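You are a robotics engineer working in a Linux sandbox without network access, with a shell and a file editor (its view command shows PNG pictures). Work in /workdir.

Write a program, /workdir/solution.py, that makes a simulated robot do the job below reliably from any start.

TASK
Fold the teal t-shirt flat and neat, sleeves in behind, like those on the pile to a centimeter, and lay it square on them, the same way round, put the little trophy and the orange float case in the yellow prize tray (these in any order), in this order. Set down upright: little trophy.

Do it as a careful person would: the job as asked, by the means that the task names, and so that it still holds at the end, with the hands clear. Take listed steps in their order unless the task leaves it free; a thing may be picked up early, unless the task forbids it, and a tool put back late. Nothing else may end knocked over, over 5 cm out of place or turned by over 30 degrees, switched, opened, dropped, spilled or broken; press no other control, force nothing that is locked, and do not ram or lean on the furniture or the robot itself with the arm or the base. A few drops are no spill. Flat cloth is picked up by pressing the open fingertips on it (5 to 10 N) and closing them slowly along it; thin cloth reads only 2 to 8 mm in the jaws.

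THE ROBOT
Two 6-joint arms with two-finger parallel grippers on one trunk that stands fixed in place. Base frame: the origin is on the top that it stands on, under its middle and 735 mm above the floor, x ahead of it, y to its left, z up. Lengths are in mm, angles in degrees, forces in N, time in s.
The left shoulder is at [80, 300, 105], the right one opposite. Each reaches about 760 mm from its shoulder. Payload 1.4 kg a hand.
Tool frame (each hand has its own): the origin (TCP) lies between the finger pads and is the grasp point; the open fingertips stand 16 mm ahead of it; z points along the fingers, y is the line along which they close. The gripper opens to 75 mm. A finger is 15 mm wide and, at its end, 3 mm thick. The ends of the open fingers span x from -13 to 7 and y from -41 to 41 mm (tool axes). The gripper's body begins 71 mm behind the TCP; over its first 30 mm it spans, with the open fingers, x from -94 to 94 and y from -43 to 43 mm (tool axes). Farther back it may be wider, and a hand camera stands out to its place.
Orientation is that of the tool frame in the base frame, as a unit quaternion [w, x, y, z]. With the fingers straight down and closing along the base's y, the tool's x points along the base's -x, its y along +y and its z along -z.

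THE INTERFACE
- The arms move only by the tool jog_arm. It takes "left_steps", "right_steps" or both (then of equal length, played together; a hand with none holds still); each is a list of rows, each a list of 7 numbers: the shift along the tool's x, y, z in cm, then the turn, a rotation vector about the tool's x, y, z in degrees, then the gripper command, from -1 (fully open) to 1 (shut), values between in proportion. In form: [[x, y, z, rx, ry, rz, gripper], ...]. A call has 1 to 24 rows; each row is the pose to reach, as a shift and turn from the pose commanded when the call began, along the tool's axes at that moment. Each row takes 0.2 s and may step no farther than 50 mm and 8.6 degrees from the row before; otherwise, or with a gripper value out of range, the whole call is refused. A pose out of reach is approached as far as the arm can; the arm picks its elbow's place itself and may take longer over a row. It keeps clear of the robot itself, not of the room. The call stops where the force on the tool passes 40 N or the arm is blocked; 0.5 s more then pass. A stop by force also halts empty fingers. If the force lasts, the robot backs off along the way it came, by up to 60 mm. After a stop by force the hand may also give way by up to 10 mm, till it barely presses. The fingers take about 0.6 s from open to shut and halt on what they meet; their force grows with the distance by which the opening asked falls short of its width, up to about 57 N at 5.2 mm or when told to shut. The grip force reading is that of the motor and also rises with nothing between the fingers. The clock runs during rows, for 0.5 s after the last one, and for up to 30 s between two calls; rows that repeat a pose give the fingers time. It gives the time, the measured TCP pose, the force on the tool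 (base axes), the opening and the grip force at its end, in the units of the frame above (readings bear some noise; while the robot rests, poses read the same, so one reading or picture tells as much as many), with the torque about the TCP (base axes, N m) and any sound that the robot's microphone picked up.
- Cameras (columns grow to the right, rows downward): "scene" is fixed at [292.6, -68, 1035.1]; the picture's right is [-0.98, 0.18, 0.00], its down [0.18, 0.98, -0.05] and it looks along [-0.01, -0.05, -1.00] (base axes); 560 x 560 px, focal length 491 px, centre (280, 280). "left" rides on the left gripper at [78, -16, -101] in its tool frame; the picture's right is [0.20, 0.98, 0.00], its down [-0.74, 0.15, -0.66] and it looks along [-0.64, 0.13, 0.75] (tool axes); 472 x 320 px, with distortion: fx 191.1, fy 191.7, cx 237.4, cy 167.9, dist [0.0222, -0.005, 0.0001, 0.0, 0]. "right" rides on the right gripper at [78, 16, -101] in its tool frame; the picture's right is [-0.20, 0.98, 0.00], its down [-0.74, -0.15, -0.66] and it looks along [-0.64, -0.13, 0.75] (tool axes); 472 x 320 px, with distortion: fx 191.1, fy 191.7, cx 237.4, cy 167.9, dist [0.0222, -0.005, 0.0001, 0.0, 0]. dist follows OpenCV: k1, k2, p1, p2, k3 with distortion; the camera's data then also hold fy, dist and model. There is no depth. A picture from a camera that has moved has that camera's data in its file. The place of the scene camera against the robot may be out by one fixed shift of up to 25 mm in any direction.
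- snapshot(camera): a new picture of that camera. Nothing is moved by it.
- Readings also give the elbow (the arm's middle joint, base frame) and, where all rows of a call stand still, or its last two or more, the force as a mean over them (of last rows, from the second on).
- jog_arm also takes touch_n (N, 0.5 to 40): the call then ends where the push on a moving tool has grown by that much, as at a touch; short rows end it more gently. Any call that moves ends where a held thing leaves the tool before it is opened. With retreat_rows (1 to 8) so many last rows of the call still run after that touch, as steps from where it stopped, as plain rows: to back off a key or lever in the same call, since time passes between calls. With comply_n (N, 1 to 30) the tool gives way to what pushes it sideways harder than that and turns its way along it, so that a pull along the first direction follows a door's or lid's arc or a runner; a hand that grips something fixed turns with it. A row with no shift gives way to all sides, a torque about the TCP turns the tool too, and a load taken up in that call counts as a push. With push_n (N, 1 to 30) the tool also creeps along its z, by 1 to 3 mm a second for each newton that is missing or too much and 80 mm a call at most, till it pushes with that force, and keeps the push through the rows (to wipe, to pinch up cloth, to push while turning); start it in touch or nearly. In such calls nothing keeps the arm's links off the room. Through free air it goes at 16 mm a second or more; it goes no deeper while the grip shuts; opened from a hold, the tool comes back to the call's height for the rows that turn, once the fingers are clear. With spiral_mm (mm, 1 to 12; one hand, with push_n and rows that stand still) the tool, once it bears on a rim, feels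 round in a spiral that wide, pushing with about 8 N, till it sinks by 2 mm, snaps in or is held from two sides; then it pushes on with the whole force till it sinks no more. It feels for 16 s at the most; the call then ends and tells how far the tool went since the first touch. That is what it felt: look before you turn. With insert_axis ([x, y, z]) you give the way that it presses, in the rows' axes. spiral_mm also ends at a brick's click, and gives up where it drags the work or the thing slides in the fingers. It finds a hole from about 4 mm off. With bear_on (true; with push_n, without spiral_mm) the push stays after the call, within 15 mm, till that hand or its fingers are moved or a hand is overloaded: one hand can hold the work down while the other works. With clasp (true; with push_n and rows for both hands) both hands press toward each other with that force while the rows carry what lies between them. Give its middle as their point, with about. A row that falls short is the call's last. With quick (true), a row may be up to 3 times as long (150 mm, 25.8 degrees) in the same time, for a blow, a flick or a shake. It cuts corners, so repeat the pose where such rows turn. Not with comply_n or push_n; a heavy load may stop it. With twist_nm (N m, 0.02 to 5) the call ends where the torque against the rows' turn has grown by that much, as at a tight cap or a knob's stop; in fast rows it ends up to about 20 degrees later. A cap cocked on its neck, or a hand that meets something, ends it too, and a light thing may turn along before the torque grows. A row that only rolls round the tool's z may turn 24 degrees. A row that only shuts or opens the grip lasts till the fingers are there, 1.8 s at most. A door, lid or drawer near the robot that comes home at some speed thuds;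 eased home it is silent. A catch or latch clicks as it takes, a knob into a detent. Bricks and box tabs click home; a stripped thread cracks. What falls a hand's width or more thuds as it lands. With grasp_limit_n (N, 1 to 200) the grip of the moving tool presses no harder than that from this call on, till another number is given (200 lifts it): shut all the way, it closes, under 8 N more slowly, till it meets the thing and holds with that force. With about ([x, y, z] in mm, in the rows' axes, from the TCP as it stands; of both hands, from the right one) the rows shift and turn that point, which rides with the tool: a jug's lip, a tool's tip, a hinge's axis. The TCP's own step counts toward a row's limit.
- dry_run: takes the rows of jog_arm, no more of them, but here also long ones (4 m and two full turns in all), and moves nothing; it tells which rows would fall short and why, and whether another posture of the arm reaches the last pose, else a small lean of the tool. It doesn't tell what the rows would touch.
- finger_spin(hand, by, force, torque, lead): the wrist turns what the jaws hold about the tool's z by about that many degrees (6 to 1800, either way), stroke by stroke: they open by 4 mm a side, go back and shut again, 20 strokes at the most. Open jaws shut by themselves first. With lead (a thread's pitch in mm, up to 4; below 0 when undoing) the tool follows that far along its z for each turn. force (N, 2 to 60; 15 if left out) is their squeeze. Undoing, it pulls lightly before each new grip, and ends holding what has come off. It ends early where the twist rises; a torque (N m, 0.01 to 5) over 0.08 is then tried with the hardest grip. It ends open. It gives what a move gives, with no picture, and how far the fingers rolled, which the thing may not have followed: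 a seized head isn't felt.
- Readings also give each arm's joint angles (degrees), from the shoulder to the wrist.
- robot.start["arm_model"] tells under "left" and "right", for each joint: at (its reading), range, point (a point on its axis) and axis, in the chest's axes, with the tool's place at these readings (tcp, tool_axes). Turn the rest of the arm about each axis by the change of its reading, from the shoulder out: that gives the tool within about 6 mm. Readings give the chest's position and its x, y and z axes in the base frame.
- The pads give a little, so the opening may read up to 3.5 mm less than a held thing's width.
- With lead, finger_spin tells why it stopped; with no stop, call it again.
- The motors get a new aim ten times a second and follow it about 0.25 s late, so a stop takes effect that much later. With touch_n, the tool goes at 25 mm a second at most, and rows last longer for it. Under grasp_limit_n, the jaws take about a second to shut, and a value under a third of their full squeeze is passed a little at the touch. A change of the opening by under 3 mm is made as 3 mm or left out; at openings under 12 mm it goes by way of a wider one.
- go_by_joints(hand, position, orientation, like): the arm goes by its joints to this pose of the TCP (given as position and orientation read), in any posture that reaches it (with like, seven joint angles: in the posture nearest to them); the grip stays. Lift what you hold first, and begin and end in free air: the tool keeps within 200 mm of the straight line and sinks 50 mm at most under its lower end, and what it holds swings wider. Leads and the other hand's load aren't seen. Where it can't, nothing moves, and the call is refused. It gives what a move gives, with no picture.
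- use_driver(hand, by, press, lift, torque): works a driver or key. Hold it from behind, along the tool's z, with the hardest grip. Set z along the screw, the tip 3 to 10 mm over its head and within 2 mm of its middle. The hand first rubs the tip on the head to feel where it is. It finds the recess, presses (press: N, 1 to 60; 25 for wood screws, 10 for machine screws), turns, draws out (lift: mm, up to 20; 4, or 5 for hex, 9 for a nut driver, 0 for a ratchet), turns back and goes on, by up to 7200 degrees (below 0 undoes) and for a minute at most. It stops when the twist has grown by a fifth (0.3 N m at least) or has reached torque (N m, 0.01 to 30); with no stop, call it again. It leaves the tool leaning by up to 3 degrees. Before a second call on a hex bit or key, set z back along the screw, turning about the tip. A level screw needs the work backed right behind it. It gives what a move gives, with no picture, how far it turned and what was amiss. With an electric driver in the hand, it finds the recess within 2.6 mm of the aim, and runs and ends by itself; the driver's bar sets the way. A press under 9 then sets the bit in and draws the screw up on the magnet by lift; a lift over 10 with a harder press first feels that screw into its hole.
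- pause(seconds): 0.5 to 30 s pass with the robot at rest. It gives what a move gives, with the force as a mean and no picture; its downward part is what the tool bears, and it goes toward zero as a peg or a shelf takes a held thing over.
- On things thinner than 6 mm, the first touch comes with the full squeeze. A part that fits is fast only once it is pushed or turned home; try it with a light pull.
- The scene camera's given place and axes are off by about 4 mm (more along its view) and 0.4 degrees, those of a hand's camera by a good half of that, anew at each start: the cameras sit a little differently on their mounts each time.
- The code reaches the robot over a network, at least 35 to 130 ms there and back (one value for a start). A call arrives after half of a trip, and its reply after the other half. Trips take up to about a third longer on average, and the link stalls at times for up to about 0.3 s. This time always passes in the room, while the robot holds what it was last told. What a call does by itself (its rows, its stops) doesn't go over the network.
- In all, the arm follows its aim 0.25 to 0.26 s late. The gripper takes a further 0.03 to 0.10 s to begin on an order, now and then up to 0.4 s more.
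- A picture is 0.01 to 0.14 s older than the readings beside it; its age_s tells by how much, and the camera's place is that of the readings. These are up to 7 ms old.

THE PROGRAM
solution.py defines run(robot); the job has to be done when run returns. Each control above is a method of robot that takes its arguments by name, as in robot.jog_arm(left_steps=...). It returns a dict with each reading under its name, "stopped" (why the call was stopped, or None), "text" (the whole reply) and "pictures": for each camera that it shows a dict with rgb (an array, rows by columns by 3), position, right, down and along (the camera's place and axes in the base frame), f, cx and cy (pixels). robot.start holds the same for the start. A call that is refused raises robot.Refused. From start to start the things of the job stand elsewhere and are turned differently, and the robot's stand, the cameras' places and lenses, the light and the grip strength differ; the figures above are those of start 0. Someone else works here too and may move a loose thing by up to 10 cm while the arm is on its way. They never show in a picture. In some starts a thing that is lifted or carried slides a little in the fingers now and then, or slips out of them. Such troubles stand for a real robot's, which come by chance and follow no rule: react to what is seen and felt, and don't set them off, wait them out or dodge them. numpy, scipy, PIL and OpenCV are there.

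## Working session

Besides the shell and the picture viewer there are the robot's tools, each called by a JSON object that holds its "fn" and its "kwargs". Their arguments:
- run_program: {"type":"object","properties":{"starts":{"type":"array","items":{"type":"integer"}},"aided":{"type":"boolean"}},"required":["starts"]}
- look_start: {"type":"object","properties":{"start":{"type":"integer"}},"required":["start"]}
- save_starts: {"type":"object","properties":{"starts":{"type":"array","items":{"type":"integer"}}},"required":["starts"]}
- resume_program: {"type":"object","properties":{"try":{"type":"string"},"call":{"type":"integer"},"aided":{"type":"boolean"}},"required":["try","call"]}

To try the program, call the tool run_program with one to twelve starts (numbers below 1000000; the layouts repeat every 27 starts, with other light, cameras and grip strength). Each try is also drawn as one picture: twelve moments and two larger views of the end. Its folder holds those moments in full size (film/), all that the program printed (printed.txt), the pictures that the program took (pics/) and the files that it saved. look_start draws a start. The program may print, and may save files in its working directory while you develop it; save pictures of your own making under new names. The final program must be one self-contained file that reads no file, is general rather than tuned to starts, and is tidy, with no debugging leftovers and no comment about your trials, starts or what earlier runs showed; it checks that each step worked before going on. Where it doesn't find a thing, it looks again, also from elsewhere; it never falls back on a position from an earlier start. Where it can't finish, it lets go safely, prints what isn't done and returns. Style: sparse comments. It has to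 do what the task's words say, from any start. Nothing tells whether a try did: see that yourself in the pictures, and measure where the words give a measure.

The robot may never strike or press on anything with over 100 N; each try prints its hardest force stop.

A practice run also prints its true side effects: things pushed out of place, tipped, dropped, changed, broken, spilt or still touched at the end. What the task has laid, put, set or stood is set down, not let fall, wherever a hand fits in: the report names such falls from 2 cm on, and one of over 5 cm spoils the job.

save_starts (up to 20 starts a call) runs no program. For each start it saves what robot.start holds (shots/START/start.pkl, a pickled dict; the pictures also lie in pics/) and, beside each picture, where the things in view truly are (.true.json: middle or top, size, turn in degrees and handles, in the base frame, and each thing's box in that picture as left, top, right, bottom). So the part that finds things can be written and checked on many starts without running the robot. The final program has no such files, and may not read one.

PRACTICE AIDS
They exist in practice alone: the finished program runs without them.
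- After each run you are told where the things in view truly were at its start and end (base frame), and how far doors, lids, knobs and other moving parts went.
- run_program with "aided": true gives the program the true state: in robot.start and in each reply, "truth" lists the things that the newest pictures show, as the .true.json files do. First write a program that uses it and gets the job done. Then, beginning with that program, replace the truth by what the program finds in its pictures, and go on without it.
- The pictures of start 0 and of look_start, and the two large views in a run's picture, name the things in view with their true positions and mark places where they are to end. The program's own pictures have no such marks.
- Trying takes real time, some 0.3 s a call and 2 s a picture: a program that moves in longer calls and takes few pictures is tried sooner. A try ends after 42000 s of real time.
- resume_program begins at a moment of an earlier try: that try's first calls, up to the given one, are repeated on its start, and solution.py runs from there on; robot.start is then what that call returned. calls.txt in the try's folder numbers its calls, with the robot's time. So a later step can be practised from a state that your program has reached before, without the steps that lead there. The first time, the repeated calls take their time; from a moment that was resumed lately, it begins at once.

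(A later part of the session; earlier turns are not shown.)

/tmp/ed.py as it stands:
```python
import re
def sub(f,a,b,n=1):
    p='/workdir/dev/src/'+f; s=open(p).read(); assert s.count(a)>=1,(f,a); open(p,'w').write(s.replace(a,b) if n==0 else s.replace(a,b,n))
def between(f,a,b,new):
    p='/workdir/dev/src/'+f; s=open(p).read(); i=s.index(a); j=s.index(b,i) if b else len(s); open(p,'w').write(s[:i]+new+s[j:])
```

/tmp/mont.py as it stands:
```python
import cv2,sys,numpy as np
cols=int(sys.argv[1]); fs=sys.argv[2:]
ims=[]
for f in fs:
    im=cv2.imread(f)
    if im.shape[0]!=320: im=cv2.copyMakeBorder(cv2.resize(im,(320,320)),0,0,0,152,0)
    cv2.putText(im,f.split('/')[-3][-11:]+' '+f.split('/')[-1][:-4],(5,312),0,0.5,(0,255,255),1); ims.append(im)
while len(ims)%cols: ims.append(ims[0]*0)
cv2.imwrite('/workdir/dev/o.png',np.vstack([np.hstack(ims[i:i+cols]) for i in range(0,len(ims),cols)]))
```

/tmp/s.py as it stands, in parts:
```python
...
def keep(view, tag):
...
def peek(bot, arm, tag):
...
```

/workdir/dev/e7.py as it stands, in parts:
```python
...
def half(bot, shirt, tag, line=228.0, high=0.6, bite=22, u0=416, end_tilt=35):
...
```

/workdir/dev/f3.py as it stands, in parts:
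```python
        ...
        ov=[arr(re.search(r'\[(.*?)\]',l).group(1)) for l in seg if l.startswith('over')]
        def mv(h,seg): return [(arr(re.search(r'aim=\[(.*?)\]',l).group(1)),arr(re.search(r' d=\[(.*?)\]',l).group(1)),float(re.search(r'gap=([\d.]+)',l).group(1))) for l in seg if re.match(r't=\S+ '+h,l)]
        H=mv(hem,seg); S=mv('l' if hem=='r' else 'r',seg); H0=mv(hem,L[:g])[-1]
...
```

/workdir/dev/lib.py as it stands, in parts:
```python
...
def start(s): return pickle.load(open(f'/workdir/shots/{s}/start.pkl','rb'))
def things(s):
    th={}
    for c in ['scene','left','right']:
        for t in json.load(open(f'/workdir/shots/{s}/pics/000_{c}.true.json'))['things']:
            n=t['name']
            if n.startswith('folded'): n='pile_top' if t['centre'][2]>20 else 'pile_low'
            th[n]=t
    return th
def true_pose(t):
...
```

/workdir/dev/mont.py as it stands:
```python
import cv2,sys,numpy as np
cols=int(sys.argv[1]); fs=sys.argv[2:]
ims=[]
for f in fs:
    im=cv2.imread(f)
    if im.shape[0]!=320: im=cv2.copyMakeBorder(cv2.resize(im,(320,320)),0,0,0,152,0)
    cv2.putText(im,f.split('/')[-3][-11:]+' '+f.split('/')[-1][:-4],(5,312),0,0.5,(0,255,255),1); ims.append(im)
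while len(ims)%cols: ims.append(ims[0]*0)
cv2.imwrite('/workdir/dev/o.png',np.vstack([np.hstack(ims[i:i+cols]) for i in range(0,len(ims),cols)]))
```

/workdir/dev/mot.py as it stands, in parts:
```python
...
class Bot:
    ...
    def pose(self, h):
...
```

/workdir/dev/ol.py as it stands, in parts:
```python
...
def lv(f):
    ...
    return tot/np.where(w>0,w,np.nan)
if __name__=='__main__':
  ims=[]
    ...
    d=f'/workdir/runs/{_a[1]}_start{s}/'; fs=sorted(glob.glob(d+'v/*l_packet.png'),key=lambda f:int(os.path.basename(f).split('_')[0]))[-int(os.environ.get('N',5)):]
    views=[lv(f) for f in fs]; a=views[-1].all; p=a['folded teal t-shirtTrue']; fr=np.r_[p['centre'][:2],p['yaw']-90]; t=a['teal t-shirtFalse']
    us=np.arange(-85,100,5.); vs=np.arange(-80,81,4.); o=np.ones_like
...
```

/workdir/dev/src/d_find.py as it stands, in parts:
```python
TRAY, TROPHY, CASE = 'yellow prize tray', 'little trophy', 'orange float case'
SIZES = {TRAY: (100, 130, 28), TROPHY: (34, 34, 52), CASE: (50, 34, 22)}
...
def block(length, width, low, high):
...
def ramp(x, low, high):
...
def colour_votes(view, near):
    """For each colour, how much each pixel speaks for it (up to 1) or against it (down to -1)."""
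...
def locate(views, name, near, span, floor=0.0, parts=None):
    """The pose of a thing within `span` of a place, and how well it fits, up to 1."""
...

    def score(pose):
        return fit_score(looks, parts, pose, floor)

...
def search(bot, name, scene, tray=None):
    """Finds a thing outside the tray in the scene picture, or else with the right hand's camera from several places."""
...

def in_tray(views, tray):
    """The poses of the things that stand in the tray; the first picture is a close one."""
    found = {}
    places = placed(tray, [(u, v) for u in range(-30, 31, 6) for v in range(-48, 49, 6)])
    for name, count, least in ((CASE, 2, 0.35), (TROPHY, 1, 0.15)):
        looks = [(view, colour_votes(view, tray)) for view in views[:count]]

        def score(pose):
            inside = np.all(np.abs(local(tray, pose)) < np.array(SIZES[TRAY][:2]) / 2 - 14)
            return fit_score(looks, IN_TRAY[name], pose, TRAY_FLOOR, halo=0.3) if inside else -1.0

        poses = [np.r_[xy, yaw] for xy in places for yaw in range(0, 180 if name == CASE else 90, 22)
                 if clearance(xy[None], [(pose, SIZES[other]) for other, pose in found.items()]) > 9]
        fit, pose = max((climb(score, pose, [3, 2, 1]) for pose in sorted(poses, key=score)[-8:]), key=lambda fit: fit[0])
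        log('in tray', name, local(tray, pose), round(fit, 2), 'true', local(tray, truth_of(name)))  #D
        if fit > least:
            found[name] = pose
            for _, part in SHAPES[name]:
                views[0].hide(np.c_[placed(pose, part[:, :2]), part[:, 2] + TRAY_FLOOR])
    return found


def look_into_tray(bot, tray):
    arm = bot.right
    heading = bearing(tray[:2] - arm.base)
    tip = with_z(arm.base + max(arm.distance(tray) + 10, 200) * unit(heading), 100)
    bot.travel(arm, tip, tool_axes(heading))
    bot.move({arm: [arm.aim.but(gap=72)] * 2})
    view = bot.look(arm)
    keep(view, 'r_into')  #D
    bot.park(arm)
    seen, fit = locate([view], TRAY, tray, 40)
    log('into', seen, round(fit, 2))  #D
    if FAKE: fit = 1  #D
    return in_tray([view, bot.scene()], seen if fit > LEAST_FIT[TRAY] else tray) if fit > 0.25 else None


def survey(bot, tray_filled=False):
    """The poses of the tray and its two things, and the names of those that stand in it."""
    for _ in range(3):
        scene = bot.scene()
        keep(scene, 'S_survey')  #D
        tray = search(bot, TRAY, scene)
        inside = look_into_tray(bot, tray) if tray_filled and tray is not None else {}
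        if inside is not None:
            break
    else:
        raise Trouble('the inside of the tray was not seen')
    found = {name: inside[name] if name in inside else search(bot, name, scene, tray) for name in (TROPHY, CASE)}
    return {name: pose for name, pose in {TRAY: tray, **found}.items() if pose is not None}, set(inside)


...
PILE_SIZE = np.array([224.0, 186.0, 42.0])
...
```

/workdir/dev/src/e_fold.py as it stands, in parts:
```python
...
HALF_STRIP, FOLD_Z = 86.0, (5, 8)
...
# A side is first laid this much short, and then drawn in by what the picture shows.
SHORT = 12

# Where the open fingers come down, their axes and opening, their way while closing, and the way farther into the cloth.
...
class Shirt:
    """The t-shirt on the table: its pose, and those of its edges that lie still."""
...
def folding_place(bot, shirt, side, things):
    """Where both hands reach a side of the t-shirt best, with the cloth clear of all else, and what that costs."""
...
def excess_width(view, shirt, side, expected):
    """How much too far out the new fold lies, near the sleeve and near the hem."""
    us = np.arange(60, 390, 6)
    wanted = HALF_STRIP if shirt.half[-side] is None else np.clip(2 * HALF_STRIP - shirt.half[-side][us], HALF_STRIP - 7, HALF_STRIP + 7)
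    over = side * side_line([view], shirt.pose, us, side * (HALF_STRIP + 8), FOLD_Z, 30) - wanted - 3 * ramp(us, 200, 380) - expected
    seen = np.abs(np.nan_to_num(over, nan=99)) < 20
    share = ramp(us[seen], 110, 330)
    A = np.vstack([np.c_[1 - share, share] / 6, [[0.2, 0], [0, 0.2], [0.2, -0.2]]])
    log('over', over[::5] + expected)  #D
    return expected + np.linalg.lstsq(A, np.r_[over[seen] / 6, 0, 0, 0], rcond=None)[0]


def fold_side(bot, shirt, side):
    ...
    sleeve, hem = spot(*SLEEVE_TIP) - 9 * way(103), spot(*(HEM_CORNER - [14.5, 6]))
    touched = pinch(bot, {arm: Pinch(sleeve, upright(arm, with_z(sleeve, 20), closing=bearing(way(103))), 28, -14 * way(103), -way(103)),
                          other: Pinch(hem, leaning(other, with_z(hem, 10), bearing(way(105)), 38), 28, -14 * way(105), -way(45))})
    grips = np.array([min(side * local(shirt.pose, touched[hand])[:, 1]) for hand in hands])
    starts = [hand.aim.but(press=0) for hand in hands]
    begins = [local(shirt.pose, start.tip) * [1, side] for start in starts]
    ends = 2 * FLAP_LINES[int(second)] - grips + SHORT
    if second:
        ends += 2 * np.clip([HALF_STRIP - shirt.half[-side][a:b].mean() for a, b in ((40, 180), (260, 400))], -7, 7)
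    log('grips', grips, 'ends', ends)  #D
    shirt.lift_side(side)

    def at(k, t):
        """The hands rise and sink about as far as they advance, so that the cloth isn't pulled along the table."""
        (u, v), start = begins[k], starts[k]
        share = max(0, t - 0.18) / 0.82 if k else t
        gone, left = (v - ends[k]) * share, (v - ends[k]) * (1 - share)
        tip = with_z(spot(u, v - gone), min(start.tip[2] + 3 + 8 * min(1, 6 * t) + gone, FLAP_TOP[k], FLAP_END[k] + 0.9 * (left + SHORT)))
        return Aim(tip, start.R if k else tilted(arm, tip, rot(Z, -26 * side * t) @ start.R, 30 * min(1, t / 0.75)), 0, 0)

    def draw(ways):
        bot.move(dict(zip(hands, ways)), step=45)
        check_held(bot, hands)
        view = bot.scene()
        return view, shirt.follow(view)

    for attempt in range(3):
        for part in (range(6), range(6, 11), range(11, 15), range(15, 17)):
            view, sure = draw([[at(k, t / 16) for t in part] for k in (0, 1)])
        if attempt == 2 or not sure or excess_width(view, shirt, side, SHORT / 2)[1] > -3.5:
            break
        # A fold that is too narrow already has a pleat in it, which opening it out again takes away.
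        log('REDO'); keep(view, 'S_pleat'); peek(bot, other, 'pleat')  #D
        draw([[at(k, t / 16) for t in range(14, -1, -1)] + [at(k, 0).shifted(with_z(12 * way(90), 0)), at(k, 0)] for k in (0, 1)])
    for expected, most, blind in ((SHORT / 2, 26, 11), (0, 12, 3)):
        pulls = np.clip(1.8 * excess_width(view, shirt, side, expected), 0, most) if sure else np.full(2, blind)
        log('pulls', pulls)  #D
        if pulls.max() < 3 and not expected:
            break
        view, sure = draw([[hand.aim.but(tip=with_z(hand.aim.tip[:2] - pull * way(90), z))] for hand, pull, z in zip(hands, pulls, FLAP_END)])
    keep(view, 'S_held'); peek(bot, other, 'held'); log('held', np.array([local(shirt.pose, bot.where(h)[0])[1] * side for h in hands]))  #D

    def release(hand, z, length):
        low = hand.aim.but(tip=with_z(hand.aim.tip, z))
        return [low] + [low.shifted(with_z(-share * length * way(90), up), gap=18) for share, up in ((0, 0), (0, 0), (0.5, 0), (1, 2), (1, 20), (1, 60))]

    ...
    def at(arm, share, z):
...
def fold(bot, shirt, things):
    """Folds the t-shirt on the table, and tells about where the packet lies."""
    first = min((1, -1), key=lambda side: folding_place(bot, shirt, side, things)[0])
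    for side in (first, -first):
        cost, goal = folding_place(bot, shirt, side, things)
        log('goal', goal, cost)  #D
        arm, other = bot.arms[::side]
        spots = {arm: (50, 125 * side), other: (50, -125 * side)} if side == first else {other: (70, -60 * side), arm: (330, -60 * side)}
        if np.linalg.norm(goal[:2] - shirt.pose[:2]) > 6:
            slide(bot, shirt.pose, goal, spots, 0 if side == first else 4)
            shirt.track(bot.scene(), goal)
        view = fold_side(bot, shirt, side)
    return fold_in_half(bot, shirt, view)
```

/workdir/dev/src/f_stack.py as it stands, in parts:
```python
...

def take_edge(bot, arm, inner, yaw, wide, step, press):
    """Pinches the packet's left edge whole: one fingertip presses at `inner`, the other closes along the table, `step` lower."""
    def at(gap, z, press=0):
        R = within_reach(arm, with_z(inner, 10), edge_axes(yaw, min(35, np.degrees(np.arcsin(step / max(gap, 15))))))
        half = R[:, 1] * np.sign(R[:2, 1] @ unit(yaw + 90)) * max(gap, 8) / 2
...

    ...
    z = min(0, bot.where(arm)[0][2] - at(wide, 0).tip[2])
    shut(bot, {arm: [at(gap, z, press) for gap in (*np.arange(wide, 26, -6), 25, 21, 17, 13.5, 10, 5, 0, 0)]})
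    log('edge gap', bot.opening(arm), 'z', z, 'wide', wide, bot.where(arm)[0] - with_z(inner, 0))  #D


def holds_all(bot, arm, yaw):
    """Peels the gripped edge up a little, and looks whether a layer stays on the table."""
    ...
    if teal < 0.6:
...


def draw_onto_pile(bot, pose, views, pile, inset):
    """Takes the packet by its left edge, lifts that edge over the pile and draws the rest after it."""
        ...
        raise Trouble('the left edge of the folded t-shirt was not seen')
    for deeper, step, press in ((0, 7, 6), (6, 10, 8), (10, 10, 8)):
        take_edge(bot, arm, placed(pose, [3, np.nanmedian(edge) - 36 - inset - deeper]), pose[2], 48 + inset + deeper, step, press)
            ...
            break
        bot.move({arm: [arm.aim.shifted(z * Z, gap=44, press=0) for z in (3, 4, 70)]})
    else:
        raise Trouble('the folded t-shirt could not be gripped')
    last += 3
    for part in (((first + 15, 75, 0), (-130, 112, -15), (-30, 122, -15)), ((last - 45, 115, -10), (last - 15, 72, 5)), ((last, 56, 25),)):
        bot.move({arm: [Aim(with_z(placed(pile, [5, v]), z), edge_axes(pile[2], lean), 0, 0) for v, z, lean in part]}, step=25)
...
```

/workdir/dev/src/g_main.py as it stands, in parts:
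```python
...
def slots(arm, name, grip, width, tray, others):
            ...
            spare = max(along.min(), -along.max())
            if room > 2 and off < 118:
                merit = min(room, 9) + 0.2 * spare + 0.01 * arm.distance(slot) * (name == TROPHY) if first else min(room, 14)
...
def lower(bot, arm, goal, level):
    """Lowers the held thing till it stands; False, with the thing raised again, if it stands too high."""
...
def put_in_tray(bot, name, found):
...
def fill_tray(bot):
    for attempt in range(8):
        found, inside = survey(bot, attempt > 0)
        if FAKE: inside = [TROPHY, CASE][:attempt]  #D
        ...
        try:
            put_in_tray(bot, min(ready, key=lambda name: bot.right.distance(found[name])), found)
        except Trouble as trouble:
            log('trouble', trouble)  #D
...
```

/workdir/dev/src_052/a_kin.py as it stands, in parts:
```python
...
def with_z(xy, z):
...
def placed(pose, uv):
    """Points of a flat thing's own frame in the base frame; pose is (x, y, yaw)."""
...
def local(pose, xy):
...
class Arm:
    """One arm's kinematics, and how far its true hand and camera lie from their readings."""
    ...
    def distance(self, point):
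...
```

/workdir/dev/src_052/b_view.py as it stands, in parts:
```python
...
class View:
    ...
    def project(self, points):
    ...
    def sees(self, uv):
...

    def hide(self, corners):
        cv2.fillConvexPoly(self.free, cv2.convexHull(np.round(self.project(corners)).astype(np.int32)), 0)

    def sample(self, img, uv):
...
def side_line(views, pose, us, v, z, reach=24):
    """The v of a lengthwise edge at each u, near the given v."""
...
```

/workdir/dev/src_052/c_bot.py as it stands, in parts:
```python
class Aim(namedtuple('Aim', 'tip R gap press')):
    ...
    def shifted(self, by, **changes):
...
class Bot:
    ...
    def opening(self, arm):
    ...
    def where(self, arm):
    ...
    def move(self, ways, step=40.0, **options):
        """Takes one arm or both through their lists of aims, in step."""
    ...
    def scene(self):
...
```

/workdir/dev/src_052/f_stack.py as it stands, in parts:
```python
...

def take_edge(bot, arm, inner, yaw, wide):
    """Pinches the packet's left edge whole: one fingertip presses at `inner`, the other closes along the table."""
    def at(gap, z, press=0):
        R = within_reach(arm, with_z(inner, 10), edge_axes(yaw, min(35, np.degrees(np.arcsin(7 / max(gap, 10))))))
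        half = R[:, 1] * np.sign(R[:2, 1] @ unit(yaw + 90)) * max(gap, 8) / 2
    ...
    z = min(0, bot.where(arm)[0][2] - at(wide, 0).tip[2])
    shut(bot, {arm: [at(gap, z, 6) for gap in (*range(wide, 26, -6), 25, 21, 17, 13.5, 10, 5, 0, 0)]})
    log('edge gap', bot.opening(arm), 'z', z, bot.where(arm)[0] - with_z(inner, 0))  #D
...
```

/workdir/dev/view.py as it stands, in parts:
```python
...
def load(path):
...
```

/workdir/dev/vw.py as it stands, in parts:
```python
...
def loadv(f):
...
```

View /workdir/dev/o2.png

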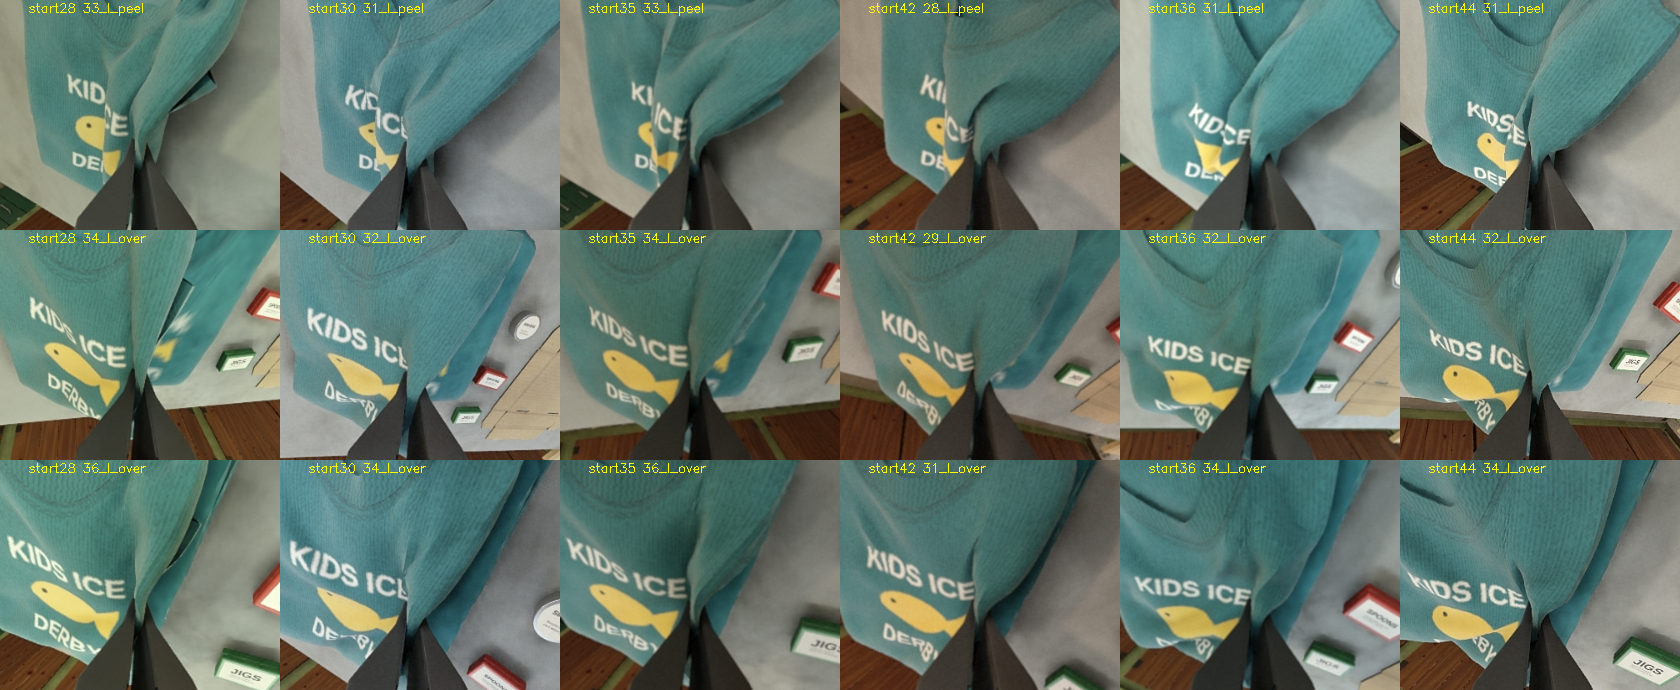

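View /workdir/dev/o.png

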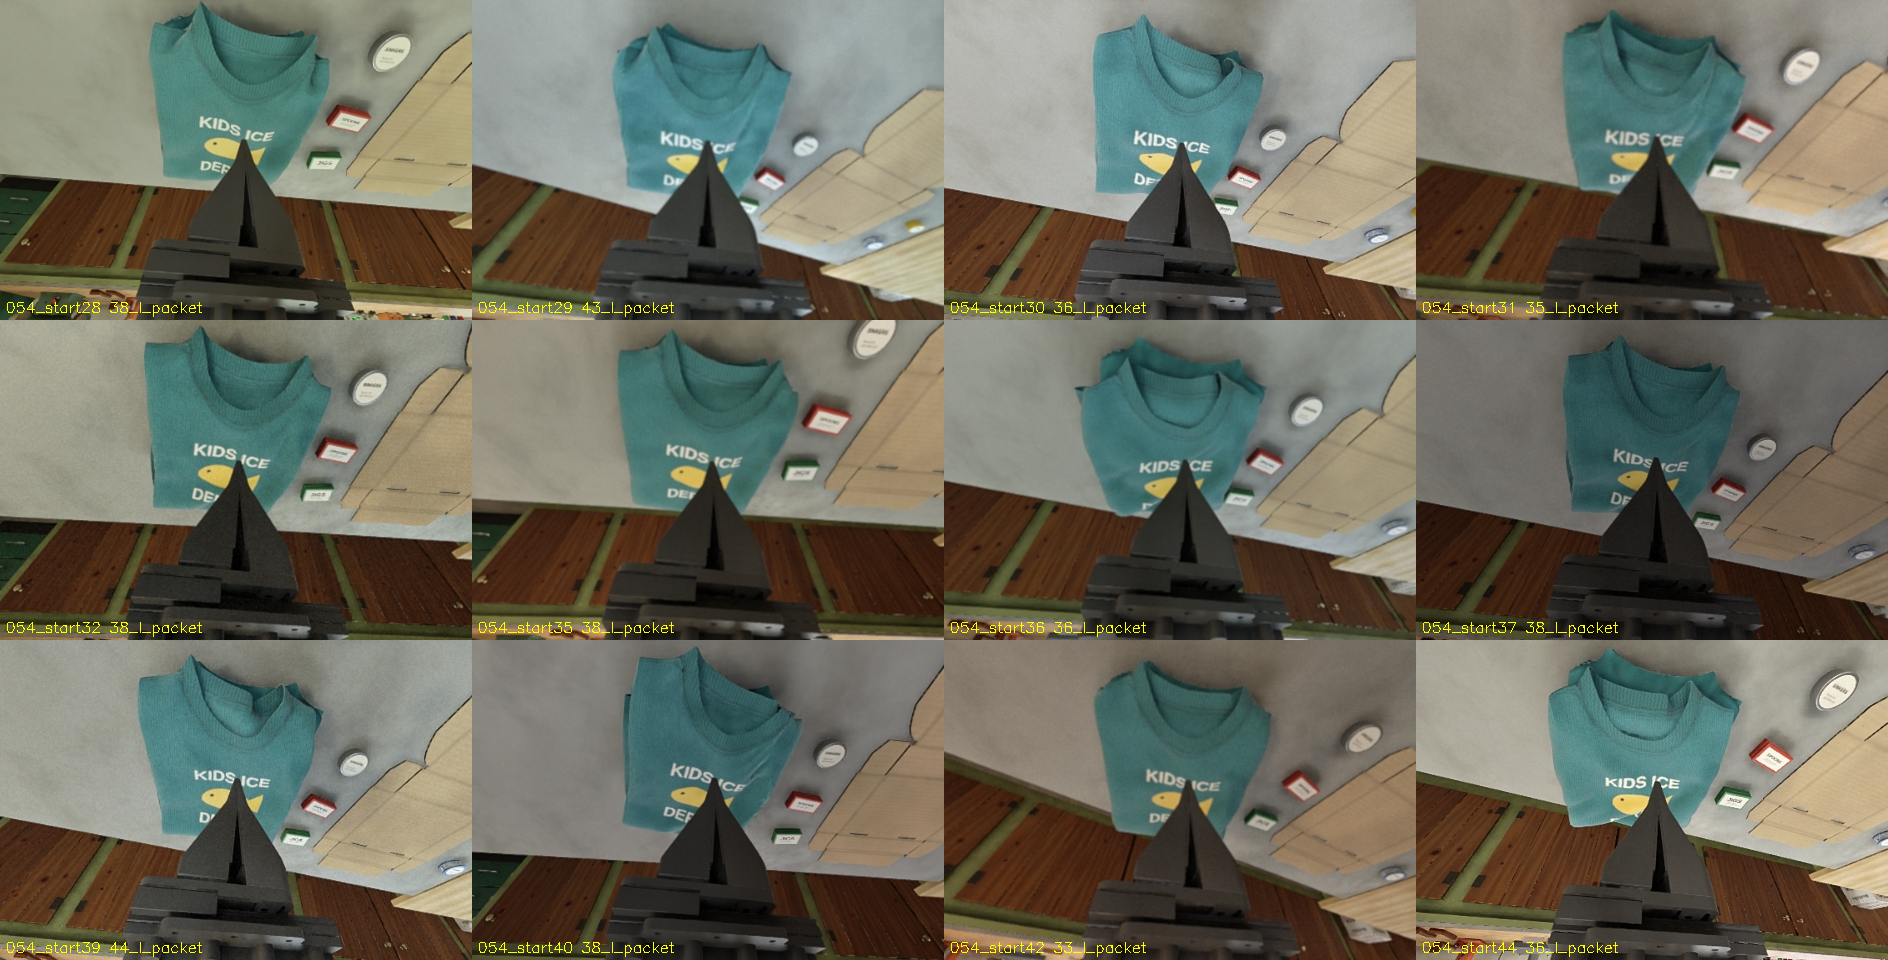

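```bash
cd /workdir; cat > /tmp/e56.py <<'E'
exec(open('/tmp/ed.py').read())
f='e_fold.py'
sub(f,"SHORT = 12\n","SHORT = np.array([12, 18])\n")
sub(f,"0.9 * (left + SHORT)","0.9 * (left + 12)")
sub(f,"((40, 180), (260, 400))], -7, 7)","((40, 180), (260, 400))], [-7, 0], 7)")
between(f,"    wanted = HALF_STRIP if","    seen = np.abs(np.nan_to_num(over",'''    share = ramp(us, 110, 330)
    # The second fold makes up for the first, but a hem drawn in farther than usual gets a pleat.
    wanted = HALF_STRIP if shirt.half[-side] is None else HALF_STRIP + np.clip(HALF_STRIP - shirt.half[-side][us], 7 * (share - 1), 7)
    A = np.c_[1 - share, share]
    over = side * side_line([view], shirt.pose, us, side * (HALF_STRIP + 8), FOLD_Z, 30) - wanted - 3 * ramp(us, 200, 380) - A @ expected
''')
between(f,"    share = ramp(us[seen], 110, 330)","    return expected + np",'''    log('over', (over + A @ expected)[::5])  #D
    A = np.vstack([A[seen] / 6, [[0.2, 0], [0, 0.2], [0.2, -0.2]]])
''')
sub(f,"for attempt in range(3):\n        for part","for attempt in range(2):\n        for part")
sub(f,"if attempt == 2 or not sure or excess_width(view, shirt, side, SHORT / 2)[1] > -3.5:","if attempt or not sure or excess_width(view, shirt, side, SHORT / 2)[1] > -5:")
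sub(f,"at(k, 0)] for k in (0, 1)])\n","at(k, 0)] for k in (0, 1)])\n        keep(bot.scene(), 'S_open'); peek(bot, other, 'open')  #D\n        ends[1] += 8\n")
sub(f,"((SHORT / 2, 26, 11), (0, 12, 3))","((SHORT / 2, 26, 11), (0 * SHORT, 12, 4))")
sub(f,"if pulls.max() < 3 and not expected:","if pulls.max() < 3 and not expected.any():")
sub(f,"first = min((1, -1), key=lambda side: folding_place(bot, shirt, side, things)[0])","first = min((1, -1), key=lambda side: folding_place(bot, shirt, side, things)[0] - 2 * side)")
f='g_main.py'
sub(f,"if room > 2 and off < 118:","if room > 2 and off < 118 and (spare > -10 or not first):")
E
python3 /tmp/e56.py; sed -n '/^def excess_width/,/^def fold_side/p' dev/src/e_fold.py
cat > /tmp/t.py <<'E'
import sys; sys.argv=sys.argv[:1]
exec(open('/workdir/dev/ol.py').read().split("if __name__")[0])
def log(*a): pass
class B: pass
for n in range(27):
    st=start(n); th=things(n); b=B(); b.arms=[Arm(st,'left'),Arm(st,'right')]
    sh=Shirt(true_pose(th['teal t-shirt'])); T=lambda k:np.r_[th[k]['centre'][:2],th[k].get('yaw',0)]
    try: tt=[(T(k),SIZES[k]) for k in SIZES]+[(np.array([0, 0, deg]), (92, 38, 999)) for deg in range(0, 180, 45)]+[(T('pile_top')-[0,0,90],PILE_SIZE+[6,16,0])]
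    except KeyError: print(n,'?'); continue
    print(n,*['%.0f %s'%(c,g[:2]) for c,g in (folding_place(b,sh,s,tt) for s in (1,-1))],end=' | ')
print()
for s in (28,29,30,31,32,35,36,37,39,40,42,44):
    d=f'/workdir/runs/054_start{s}/'; L=open(d+'log.txt').read(); v=lv(glob.glob(d+'v/*peel.png')[0])
    i=L.index('l_peel'); line=[l for l in L[:i].split('\n') if ' t=' in l][-1]
    tip=np.array(re.search(r'aim=\[(.*?)\]',line).group(1).split(),float)+np.array(re.search(r' d=\[(.*?)\]',line).group(1).split(),float)
    yaw=float(re.findall(r'\d\] packet \[(.*?)\]',L)[-1].split()[2])
    out=[]
    for v0 in (10,16,22,28,34,40):
        under=placed(np.r_[tip[:2],yaw],[(u,v0) for u in range(-25,1,5)]); uv=v.project(with_z(under,3))
        out.append('%.1f(%.1f)'%(np.mean(v.sample(v.teal,uv)>0.25),v.sees(uv).mean()))
    print(s,*out)
E
python3 /tmp/t.py
```

```text
def excess_width(view, shirt, side, expected):
    """How much too far out the new fold lies, near the sleeve and near the hem."""
    us = np.arange(60, 390, 6)
    share = ramp(us, 110, 330)
    # The second fold makes up for the first, but a hem drawn in farther than usual gets a pleat.
    wanted = HALF_STRIP if shirt.half[-side] is None else HALF_STRIP + np.clip(HALF_STRIP - shirt.half[-side][us], 7 * (share - 1), 7)
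    A = np.c_[1 - share, share]
    over = side * side_line([view], shirt.pose, us, side * (HALF_STRIP + 8), FOLD_Z, 30) - wanted - 3 * ramp(us, 200, 380) - A @ expected
    seen = np.abs(np.nan_to_num(over, nan=99)) < 20
    log('over', (over + A @ expected)[::5])  #D
    A = np.vstack([A[seen] / 6, [[0.2, 0], [0, 0.2], [0.2, -0.2]]])
    return expected + np.linalg.lstsq(A, np.r_[over[seen] / 6, 0, 0, 0], rcond=None)[0]


def fold_side(bot, shirt, side):
0 25 [ 70. -45.] 5 [75. 55.] | 1 8 [ 75. -55.] 36 [105.  -5.] | 2 6 [ 75. -55.] 18 [75. 40.] | 3 6 [ 75. -55.] 59 [105. -70.] | 4 16 [ 85. -35.] 7 [75. 55.] | 5 4 [ 75. -55.] 37 [105. -15.] | 6 6 [ 75. -55.] 44 [105. -25.] | 7 7 [ 75. -55.] 23 [95. 20.] | 8 5 [ 75. -55.] 9 [75. 50.] | 9 51 [110.  45.] 6 [75. 55.] | 10 5 [ 75. -55.] 12 [75. 45.] | 11 5 [ 75. -55.] 6 [75. 55.] | 12 6 [ 75. -55.] 62 [105. -75.] | 13 6 [ 75. -55.] 54 [105. -50.] | 14 6 [ 75. -55.] 45 [105. -25.] | 15 5 [ 75. -55.] 52 [105. -45.] | 16 5 [ 75. -55.] 52 [110. -50.] | 17 38 [105.  15.] 4 [75. 55.] | 18 4 [ 75. -55.] 53 [105. -55.] | 19 29 [ 95. -10.] 7 [75. 55.] | 20 10 [ 80. -45.] 6 [75. 55.] | 21 47 [105.  35.] 5 [75. 55.] | 22 5 [ 75. -55.] 20 [90. 30.] | 23 4 [ 75. -55.] 5 [75. 55.] | 24 7 [ 75. -50.] 7 [75. 50.] | 25 4 [ 80. -60.] 55 [110. -60.] | 26 28 [100.  -5.] 9 [80. 45.] | 
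28 0.0(1.0) 0.0(1.0) 0.0(1.0) 0.0(1.0) 0.0(1.0) 0.0(1.0)
29 1.0(1.0) 0.8(1.0) 0.5(1.0) 0.2(1.0) 0.0(1.0) 0.0(1.0)
30 1.0(1.0) 1.0(1.0) 0.5(1.0) 0.0(1.0) 0.0(1.0) 0.0(1.0)
31 1.0(1.0) 1.0(1.0) 0.8(1.0) 0.5(1.0) 0.2(1.0) 0.0(1.0)
32 0.7(1.0) 0.3(1.0) 0.0(1.0) 0.0(1.0) 0.0(1.0) 0.0(1.0)
35 0.8(1.0) 0.7(1.0) 0.3(1.0) 0.2(1.0) 0.0(1.0) 0.0(1.0)
36 1.0(1.0) 1.0(1.0) 0.7(1.0) 0.2(1.0) 0.0(1.0) 0.0(1.0)
37 0.7(1.0) 0.5(1.0) 0.2(1.0) 0.0(1.0) 0.0(1.0) 0.0(1.0)
39 0.7(1.0) 0.5(1.0) 0.2(1.0) 0.0(1.0) 0.0(1.0) 0.0(1.0)
40 1.0(1.0) 0.5(1.0) 0.0(1.0) 0.0(1.0) 0.0(1.0) 0.0(1.0)
42 1.0(1.0) 1.0(1.0) 0.8(1.0) 0.5(1.0) 0.3(1.0) 0.0(1.0)
44 1.0(1.0) 1.0(1.0) 0.8(1.0) 0.5(1.0) 0.2(1.0) 0.0(1.0)
```

```bash
cd /workdir; cat dev/it.py | head -30; grep -hE "\] in tray" runs/05[124]_start*/log.txt | python3 -c "
import sys,re,numpy as np
R={}
for l in sys.stdin:
    n='T' if 'trophy' in l else 'C'; a,b=[np.array(x.split(),float) for x in re.findall(r'\[([^\]]*)\]',l)[1:]]; fit=float(re.search(r'\] (\S+) true',l).group(1))
    ins=abs(b[0])<50 and abs(b[1])<65
    R.setdefault((n,bool(ins)),[]).append((fit,round(float(np.linalg.norm(a-b)))) if ins else fit)
for k,v in R.items(): print(k,sorted(v) if not k[1] else sorted(v)[:12],len(v))
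"; grep -hE "\] search little" runs/05[124]_start*/log.txt | grep -oE "\] [-0-9.]+ true" | awk '{print $2}' | sort -n | head -20 | tr '\n' ' '
```

```text
import sys; _a=sys.argv; sys.argv=_a[:1]
exec(open('/workdir/dev/vw.py').read())
FAKE=None
def log(*a): print('   ',*a)
for f in _a[1:]:
    v=loadv(f); d=pickle.load(open(f[:-4]+'.pkl','rb')); al=d['all']
    if 'free' in d: v.free=d['free'].astype(np.float32)
    def truth_of(n):
        t=[t for t in al.values() if t['name']==n]
        return np.r_[t[0]['centre'][:2],t[0].get('yaw',0)] if t else np.full(3,np.nan)
    seen,fit=locate([v],TRAY,truth_of(TRAY),40); print(f[-32:],round(fit,2))
    in_tray([v],seen)
('C', False) [-0.56, -0.56, -0.56, -0.53, -0.51, -0.49, -0.47, -0.47, -0.45, -0.43, -0.42, -0.42, -0.42, -0.39, -0.39, -0.38, -0.38, -0.36, -0.36, -0.36, -0.34, -0.34, -0.34, -0.29, -0.29, -0.28, -0.27, -0.26, -0.26, -0.15, -0.08] 31
('T', True) [(0.0, 53), (0.0, 53), (0.0, 53), (0.0, 62), (0.25, 4), (0.26, 4), (0.26, 5), (0.28, 2), (0.29, 2), (0.31, 4), (0.32, 2), (0.32, 4)] 66
('C', True) [(0.7, 4), (0.71, 2), (0.73, 1), (0.74, 2), (0.74, 2), (0.74, 3), (0.74, 6), (0.76, 1), (0.76, 1), (0.76, 3), (0.77, 3), (0.77, 4)] 51
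('T', False) [-0.43, -0.41, -0.33, -0.22, -0.19, -0.16, 0.0, 0.0, 0.0, 0.0, 0.0, 0.0, 0.0, 0.0, 0.06, 0.51] 16
-1.0 -1.0 -1.0 -1.0 -1.0 -1.0 -1.0 -1.0 -1.0 -1.0 -1.0 -1.0 -1.0 -1.0 -1.0 -1.0 -1.0 -1.0 -1.0 -1.0 
```

```bash
cd /workdir; grep -E "\] in tray little" runs/05[124]_start*/log.txt | grep -E "\] (0\.[012][0-9]*) true" | sed -E 's/ +/ /g' | cut -c6-120; grep -E "\] search little" runs/05[124]_start*/log.txt | grep -E "\] (-1.0|0\.[012][0-9]*) true" | sed -E 's/ +/ /g' | cut -c6-120 | awk '{print $1}' | cut -d: -f1 | uniq -c
```

```text
051_start11/log.txt:[4474] in tray little trophy [ 0. 18.] 0.0 true [ 4.9 -35.2]
051_start11/log.txt:[4554] in tray little trophy [ 0. 27.] 0.0 true [ 5.4 -35.2]
051_start11/log.txt:[4632] in tray little trophy [ 0. 18.] 0.0 true [ 5.4 -35.2]
051_start11/log.txt:[4706] in tray little trophy [ 0. 18.] 0.0 true [ 4.9 -34.7]
051_start19/log.txt:[4548] in tray little trophy [ 1. -35.] 0.26 true [ 3. -39.4]
051_start2/log.txt:[4369] in tray little trophy [ 0.1 -23. ] 0.0 true [ 56. -153.7]
051_start3/log.txt:[4628] in tray little trophy [-0.8 -5.1] 0.0 true [ -0.6 -168. ]
051_start3/log.txt:[4741] in tray little trophy [-0.8 -5.1] 0.0 true [ 168.5 -148.8]
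051_start3/log.txt:[4839] in tray little trophy [ 0. -9.] 0.0 true [ 171.2 -145.6]
051_start3/log.txt:[4958] in tray little trophy [-0. -9.] 0.0 true [ 168.3 -147.8]
051_start3/log.txt:[5081] in tray little trophy [ 0. -9.] 0.0 true [ 170. -144.8]
051_start3/log.txt:[5213] in tray little trophy [-0.8 -5.1] 0.0 true [ 171.1 -143.7]
051_start3/log.txt:[5341] in tray little trophy [-0.8 -5.1] 0.0 true [ 170. -144.8]
052_start19/log.txt:[6468] in tray little trophy [ 1. -37.] 0.26 true [ 4.5 -38.4]
052_start9/log.txt:[5990] in tray little trophy [ 0.1 -37. ] 0.25 true [ -0.6 -40.5]
054_start30/log.txt:[3964] in tray little trophy [29.4 50.9] 0.06 true [ -1.9 -168.1]
054_start39/log.txt:[4250] in tray little trophy [ 0.2 -39. ] 0.28 true [ -0.7 -40.7]
054_start39/log.txt:[4374] in tray little trophy [ -0.7 -38.9] 0.29 true [ -0.9 -40.7]
     20 051_start11/log.txt
      2 051_start13/log.txt
      5 051_start3/log.txt
      1 051_start8/log.txt
      2 052_start14/log.txt
      2 052_start16/log.txt
      4 052_start20/log.txt
      2 054_start31/log.txt
      4 054_start39/log.txt
```

```bash
cd /workdir/runs; grep -E "\] (search|close|grip |set|tray|into|in tray|trouble|FAILED)" 051_start11/log.txt | sed -E 's/ +/ /g' | cut -c1-110 | sed -n 4,32p; python3 - <<'E'
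import pickle,glob
f=sorted(glob.glob('/workdir/runs/051_start11/v/*into.pkl'))[-1]; print([t for t in pickle.load(open(f,'rb'))['all'].values() if 'trophy' in t['name']])
E
grep -E "\] (search|close|grip |set|tray|into|in tray|trouble|FAILED)" 054_start39/log.txt | sed -E 's/ +/ /g' | cut -c1-110 | sed -n 4,40p;  python3 ../dev/mont.py 4 $(ls 051_start11/v/*into.png | head -3) $(ls 051_start11/v/*survey.png | tail -1) $(ls 054_start39/v/*into.png | head -2) $(ls 043_start23/v/*into.png | tail -1) $(ls 052_start9/v/*into.png | tail -1)
```

```text
[4116] search yellow prize tray [ 330.2 -349.3 88. ] 0.93 true [ 329. -350. 88.]
[4117] search little trophy [ 404.6 -263.9 92. ] 0.5 true [ 404. -265. 91.]
[4117] search orange float case [ 529.7 -273.8 32.5] 0.82 true [ 528. -273. -147.]
[4128] close little trophy [ 405.2 -266.5 1. ] 0.57 true [ 404. -265. 91.]
[4135] close little trophy [ 405.7 -268.1 0. ] 0.55 true [ 404. -265. 91.]
[4162] grip little trophy [ 405.7 -268.1 0.5] gap 33.5 tilt 0.0
[4173] trouble a move was cut short: stopped in row 3 (right hand): the held thing left the tool; the commande
[4194] search yellow prize tray [ 330.2 -349.3 88. ] 0.93 true [ 329. -350. 88.]
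[4209] into [ 328.5 -350.2 89. ] 0.95
[4211] in tray orange float case [-19.5 73.3] -0.34 true [ 80.6 -198.1]
[4212] in tray little trophy [20.9 51.1] -0.16 true [ 87.5 -73. ]
[4212] search little trophy [ 404.6 -263.9 2.5] 0.51 true [ 403. -264. 96.]
[4212] search orange float case [ 529.7 -273.8 32.5] 0.82 true [ 528. -273. -147.]
[4228] close little trophy [ 404.7 -266.2 96. ] 0.57 true [ 403. -264. 96.]
[4252] close little trophy [ 403.2 -264.9 94. ] 0.57 true [ 403. -264. 96.]
[4279] grip little trophy [ 403.2 -264.9 0.6] gap 33.5 tilt 0.0
[4304] trouble a move was cut short: stopped in row 14 (right hand): the held thing left the tool; the command
[4323] search yellow prize tray [ 330.2 -349.3 88. ] 0.85 true [ 329. -350. 88.]
[4336] into [ 328. -351.2 88. ] 0.88
[4338] in tray orange float case [-18.5 -88.7] -0.29 true [ 85.1 -197.2]
[4339] in tray little trophy [ 3.9 -32.9] 0.61 true [ 4.4 -35.9]
[4339] search orange float case [ 529.7 -273.8 32.5] 0.82 true [ 528. -273. -147.]
[4353] close orange float case [ 527.7 -275.5 31.5] 0.73 true [ 528. -273. -147.]
[4361] close orange float case [ 527.2 -275.8 32.5] 0.7 true [ 528. -273. -147.]
[4389] grip orange float case [ 527.2 -275.8 1.7] gap 33.6 tilt 8.999999999999984
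[4420] tray [ 330.3 -352.5 89. ] 0.6119309020013883 true [ 329. -350. 88.] slot [ 0.7 22.9]
[4436] set [-1.1 -0.5 1.3] 33.6
[4457] search yellow prize tray [ 330.3 -349.3 88. ] 0.6 true [ 329. -350. 88.]
[4473] into [ 328.7 -351.7 88. ] 0.64
[{'name': 'little trophy', 'centre': [364.0, -348.0, 30.0], 'size': [34.0, 34.0, 52.0], 'yaw': 179.0, 'tilt': 0, 'foot_top_z': [4.0, 56.0]}]
[175] search orange float case [ 526.8 -456.5 94.5] 0.83 true [ 525. -456. 95.]
[4117] search yellow prize tray [ 313.2 -473.3 95. ] 0.91 true [ 312. -472. 95.]
[4117] search little trophy [ 400. -330. 0.] -1.0 true [ 511. -324. -59.]
[4122] search little trophy [ 509.4 -325.8 22.5] 0.19 true [ 511. -324. -59.]
[4126] search orange float case [ 526.6 -456.8 94.5] 0.83 true [ 525. -456. 95.]
[4135] close little trophy [ 510.3 -325.2 27. ] 0.55 true [ 511. -324. -59.]
[4141] close little trophy [ 510. -323.6 28.5] 0.54 true [ 511. -324. -59.]
[4164] grip little trophy [ 510. -323.6 1.8] gap 33.5 tilt 6.000000000000026
[4196] tray [ 311. -473.2 95. ] 0.85 0.84 true [ 312. -472. 95.]
[4217] set [-0.6 -0.3 -0.1] 33.5
[4232] search yellow prize tray [ 313.2 -473.3 95. ] 0.77 true [ 312. -472. 95.]
[4247] into [ 311.3 -472.2 94. ] 0.88
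[4250] in tray orange float case [ -9.3 -40.2] -0.36 true [ 1.2 -214.3]
[4250] in tray little trophy [ 0.2 -39. ] 0.28 true [ -0.7 -40.7]
[4251] search orange float case [ 526.6 -456.8 94.5] 0.83 true [ 525. -456. 95.]
[4266] close orange float case [ 524.1 -457.2 94. ] 0.85 true [ 525. -456. 95.]
[4274] close orange float case [ 524.3 -455.8 94.5] 0.79 true [ 525. -456. 95.]
[4295] grip orange float case [ 524.3 -455.8 3.4] gap 49.4 tilt 18.000000000000007
[4323] tray [ 313.5 -473. 94. ] 0.74 0.74 true [ 312. -472. 95.]
[4340] set [0.4 1.3 0.5] 49.4
[4355] search yellow prize tray [ 313.2 -473.3 95. ] 0.55 true [ 312. -472. 95.]
[4368] into [ 311.3 -472.7 95. ] 0.63
[4374] in tray orange float case [-2.1 5.2] 0.78 true [-1. 3.4]
[4374] in tray little trophy [ -0.7 -38.9] 0.29 true [ -0.9 -40.7]
```

View /workdir/dev/o.png

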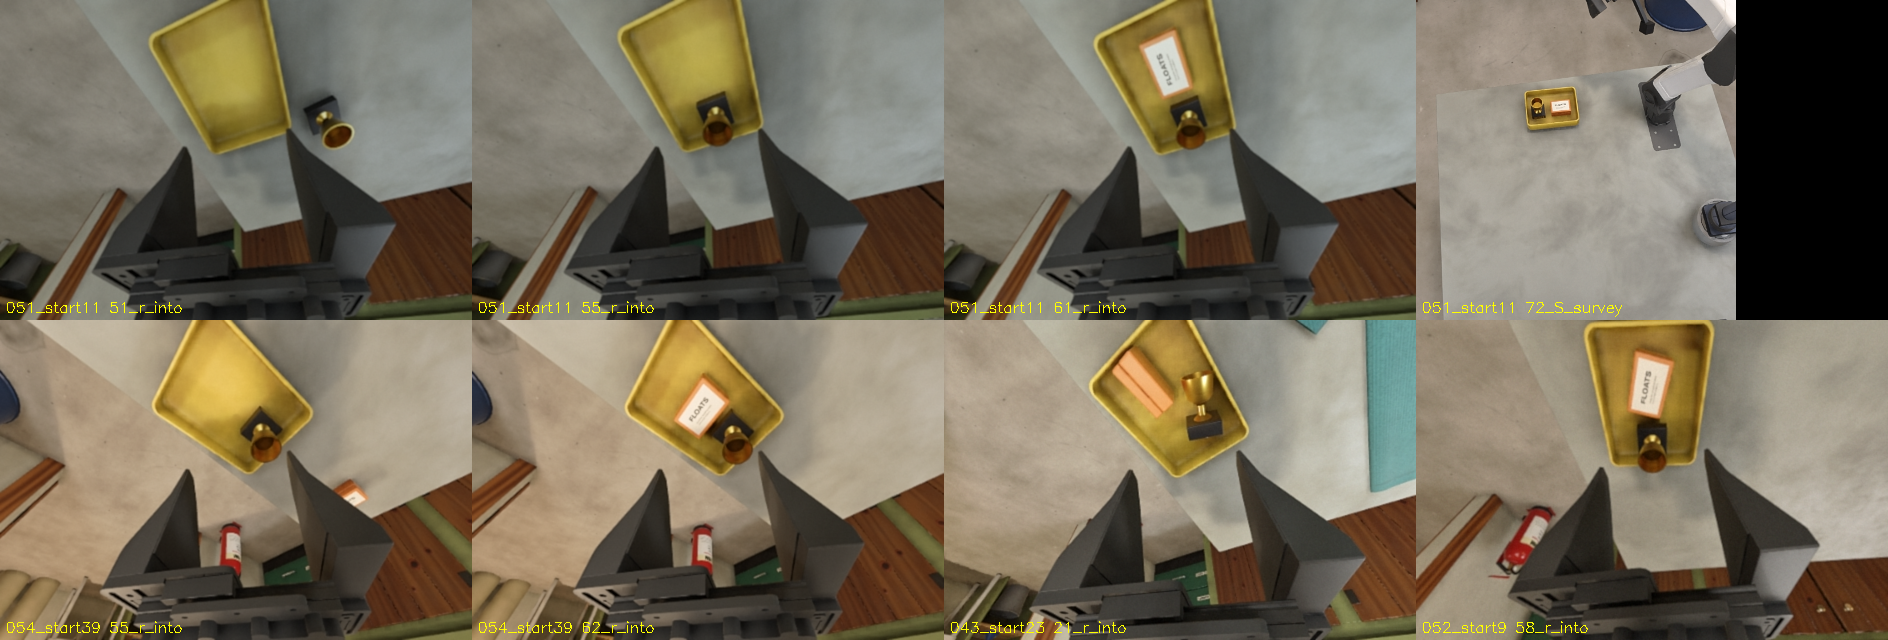

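```bash
cd /workdir; cat > /tmp/e57.py <<'E'
exec(open('/tmp/ed.py').read())
f='f_stack.py'
between(f,"def holds_all(","def draw_onto_pile(","")
between(f,"    for deeper, step, press in","        bot.move({arm: [arm.aim.shifted(z * Z, gap=44",'''    for deeper in inset + np.array([0, 4, 8]):
        take_edge(bot, arm, placed(pose, [3, np.nanmedian(edge) - 36 - deeper]), pose[2], 48 + deeper)
        if bot.opening(arm) > 2.5:
            break
''')
sub(f,"    last += 3\n    for part in (((first + 15, 75, 0), (-130, 112, -15), (-30, 122, -15)), ((last - 45, 115, -10), (last - 15, 72, 5)), ((last, 56, 25),)):",
"""    first, last = local(pile, bot.where(arm)[0])[1], local(pose, bot.where(arm)[0])[1] + 4
    for part in (((first, 25, 15), (first + 15, 75, 0), (-130, 112, -15), (-30, 122, -15)),
                 ((last - 45, 115, -10), (last - 15, 72, 5)), ((last, 56, 25),)):""")
sub(f,"def take_edge(bot, arm, inner, yaw, wide, step, press):","def take_edge(bot, arm, inner, yaw, wide):")
sub(f,"closes along the table, `step` lower.","closes along the table.")
sub(f,"np.arcsin(step / max(gap, 15))","np.arcsin(7 / max(gap, 10))")
sub(f,"at(gap, z, press) for gap","at(gap, z, 6) for gap")
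f='d_find.py'
between(f,"def in_tray(","        def score(pose):\n            inside",'''def in_tray(views, tray, names):
    """The poses of those of the things that stand in the tray; the first picture is a close one."""
    found = {}
    places = placed(tray, [(u, v) for u in range(-30, 31, 6) for v in range(-48, 49, 6)])
    for view in views:
        view.keep_only(with_z(placed(tray, block(96, 126, 0, 0)[:, :2]), 28))
    for name, count, least in ((CASE, 2, 0.35), (TROPHY, 1, 0.15)):
        if name not in names:
            continue
        looks = [(view, colour_votes(view, tray)) for view in views[:count]]

''')
sub(f,"def look_into_tray(bot, tray):","def look_into_tray(bot, tray, names):")
sub(f,"else tray) if fit > 0.25","else tray, names) if fit > 0.25")
sub(f,"def survey(bot, tray_filled=False):","def survey(bot, handled=()):")
sub(f,"look_into_tray(bot, tray) if tray_filled and tray","look_into_tray(bot, tray, handled) if handled and tray")
f='b_view.py'
sub(f,"    def hide(self, corners):\n        cv2.fillConvexPoly(self.free, cv2.convexHull(np.round(self.project(corners)).astype(np.int32)), 0)\n",
"""    def hull(self, corners):
        return cv2.fillConvexPoly(np.zeros_like(self.free), cv2.convexHull(np.round(self.project(corners)).astype(np.int32)), 1)

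    def hide(self, corners):
        self.free *= 1 - self.hull(corners)

    def keep_only(self, corners):
        self.free *= self.hull(corners)
""")
f='g_main.py'
sub(f,"    for attempt in range(8):\n        found, inside = survey(bot, attempt > 0)","    handled = set()\n    for attempt in range(8):\n        found, inside = survey(bot, handled)")
sub(f,"        try:\n            put_in_tray(bot, min(ready, key=lambda name: bot.right.distance(found[name])), found)","        name = min(ready, key=lambda name: bot.right.distance(found[name]))\n        handled.add(name)\n        try:\n            put_in_tray(bot, name, found)")
E
python3 /tmp/e57.py
cat > dev/it.py <<'E'
# it.py RUNS : in_tray on all saved close pictures
import sys,re; _a=sys.argv; sys.argv=_a[:1]
exec(open('/workdir/dev/vw.py').read())
FAKE=None; R={}
def log(*a):
    if a[0]=='in tray':
        ins=np.all(np.abs(a[5])<[50,65]); R.setdefault((a[1],bool(ins)),[]).append((a[3],round(float(np.linalg.norm(a[2]-a[5]))) if ins else '',f.split('/')[-3][:3]+f.split('/')[-3][9:]+'/'+f.split('/')[-1][:2]))
for f in [f for r in _a[1:] for f in sorted(glob.glob(f'/workdir/runs/{r}_start*/v/*r_into.png'))]:
    v=loadv(f); d=pickle.load(open(f[:-4]+'.pkl','rb')); al=d['all']
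    v.free=d['free'].astype(np.float32)
    def truth_of(n):
        t=[t for t in al.values() if t['name']==n]
        return np.r_[t[0]['centre'][:2],t[0].get('yaw',0)] if t else np.full(3,np.nan)
    seen,fit=locate([v],TRAY,truth_of(TRAY),40)
    if fit>0.45: in_tray([v],seen,(CASE,TROPHY))
for k,v in R.items(): print(k,len(v),*['%.2f %s %s;'%x for x in (sorted(v)[:8] if k[1] else sorted(v)[-5:])])
E
time python3 dev/it.py 051 052 054
```

```text
('orange float case', False) 31 -0.33  05436/47; -0.32  05214/51; -0.18  05119/52; -0.17  05219/54; -0.17  05440/49;
('little trophy', True) 66 0.35 2 05439/55; 0.36 2 05439/62; 0.36 3 05219/54; 0.36 4 0529/51; 0.37 3 05119/52; 0.41 2 05436/47; 0.41 4 0529/58; 0.43 2 05436/54;
('orange float case', True) 51 0.62 2 0526/51; 0.71 2 05442/44; 0.74 2 05113/56; 0.75 1 05430/58; 0.77 1 0526/58; 0.77 5 05216/55; 0.78 1 0513/54; 0.78 1 0513/59;
('little trophy', False) 16 0.00  0513/54; 0.00  0513/64; 0.00  0513/69; 0.00  0513/74; 0.00  0513/79;
real	2m25.906s
user	2m16.134s
sys	0m1.268s
```

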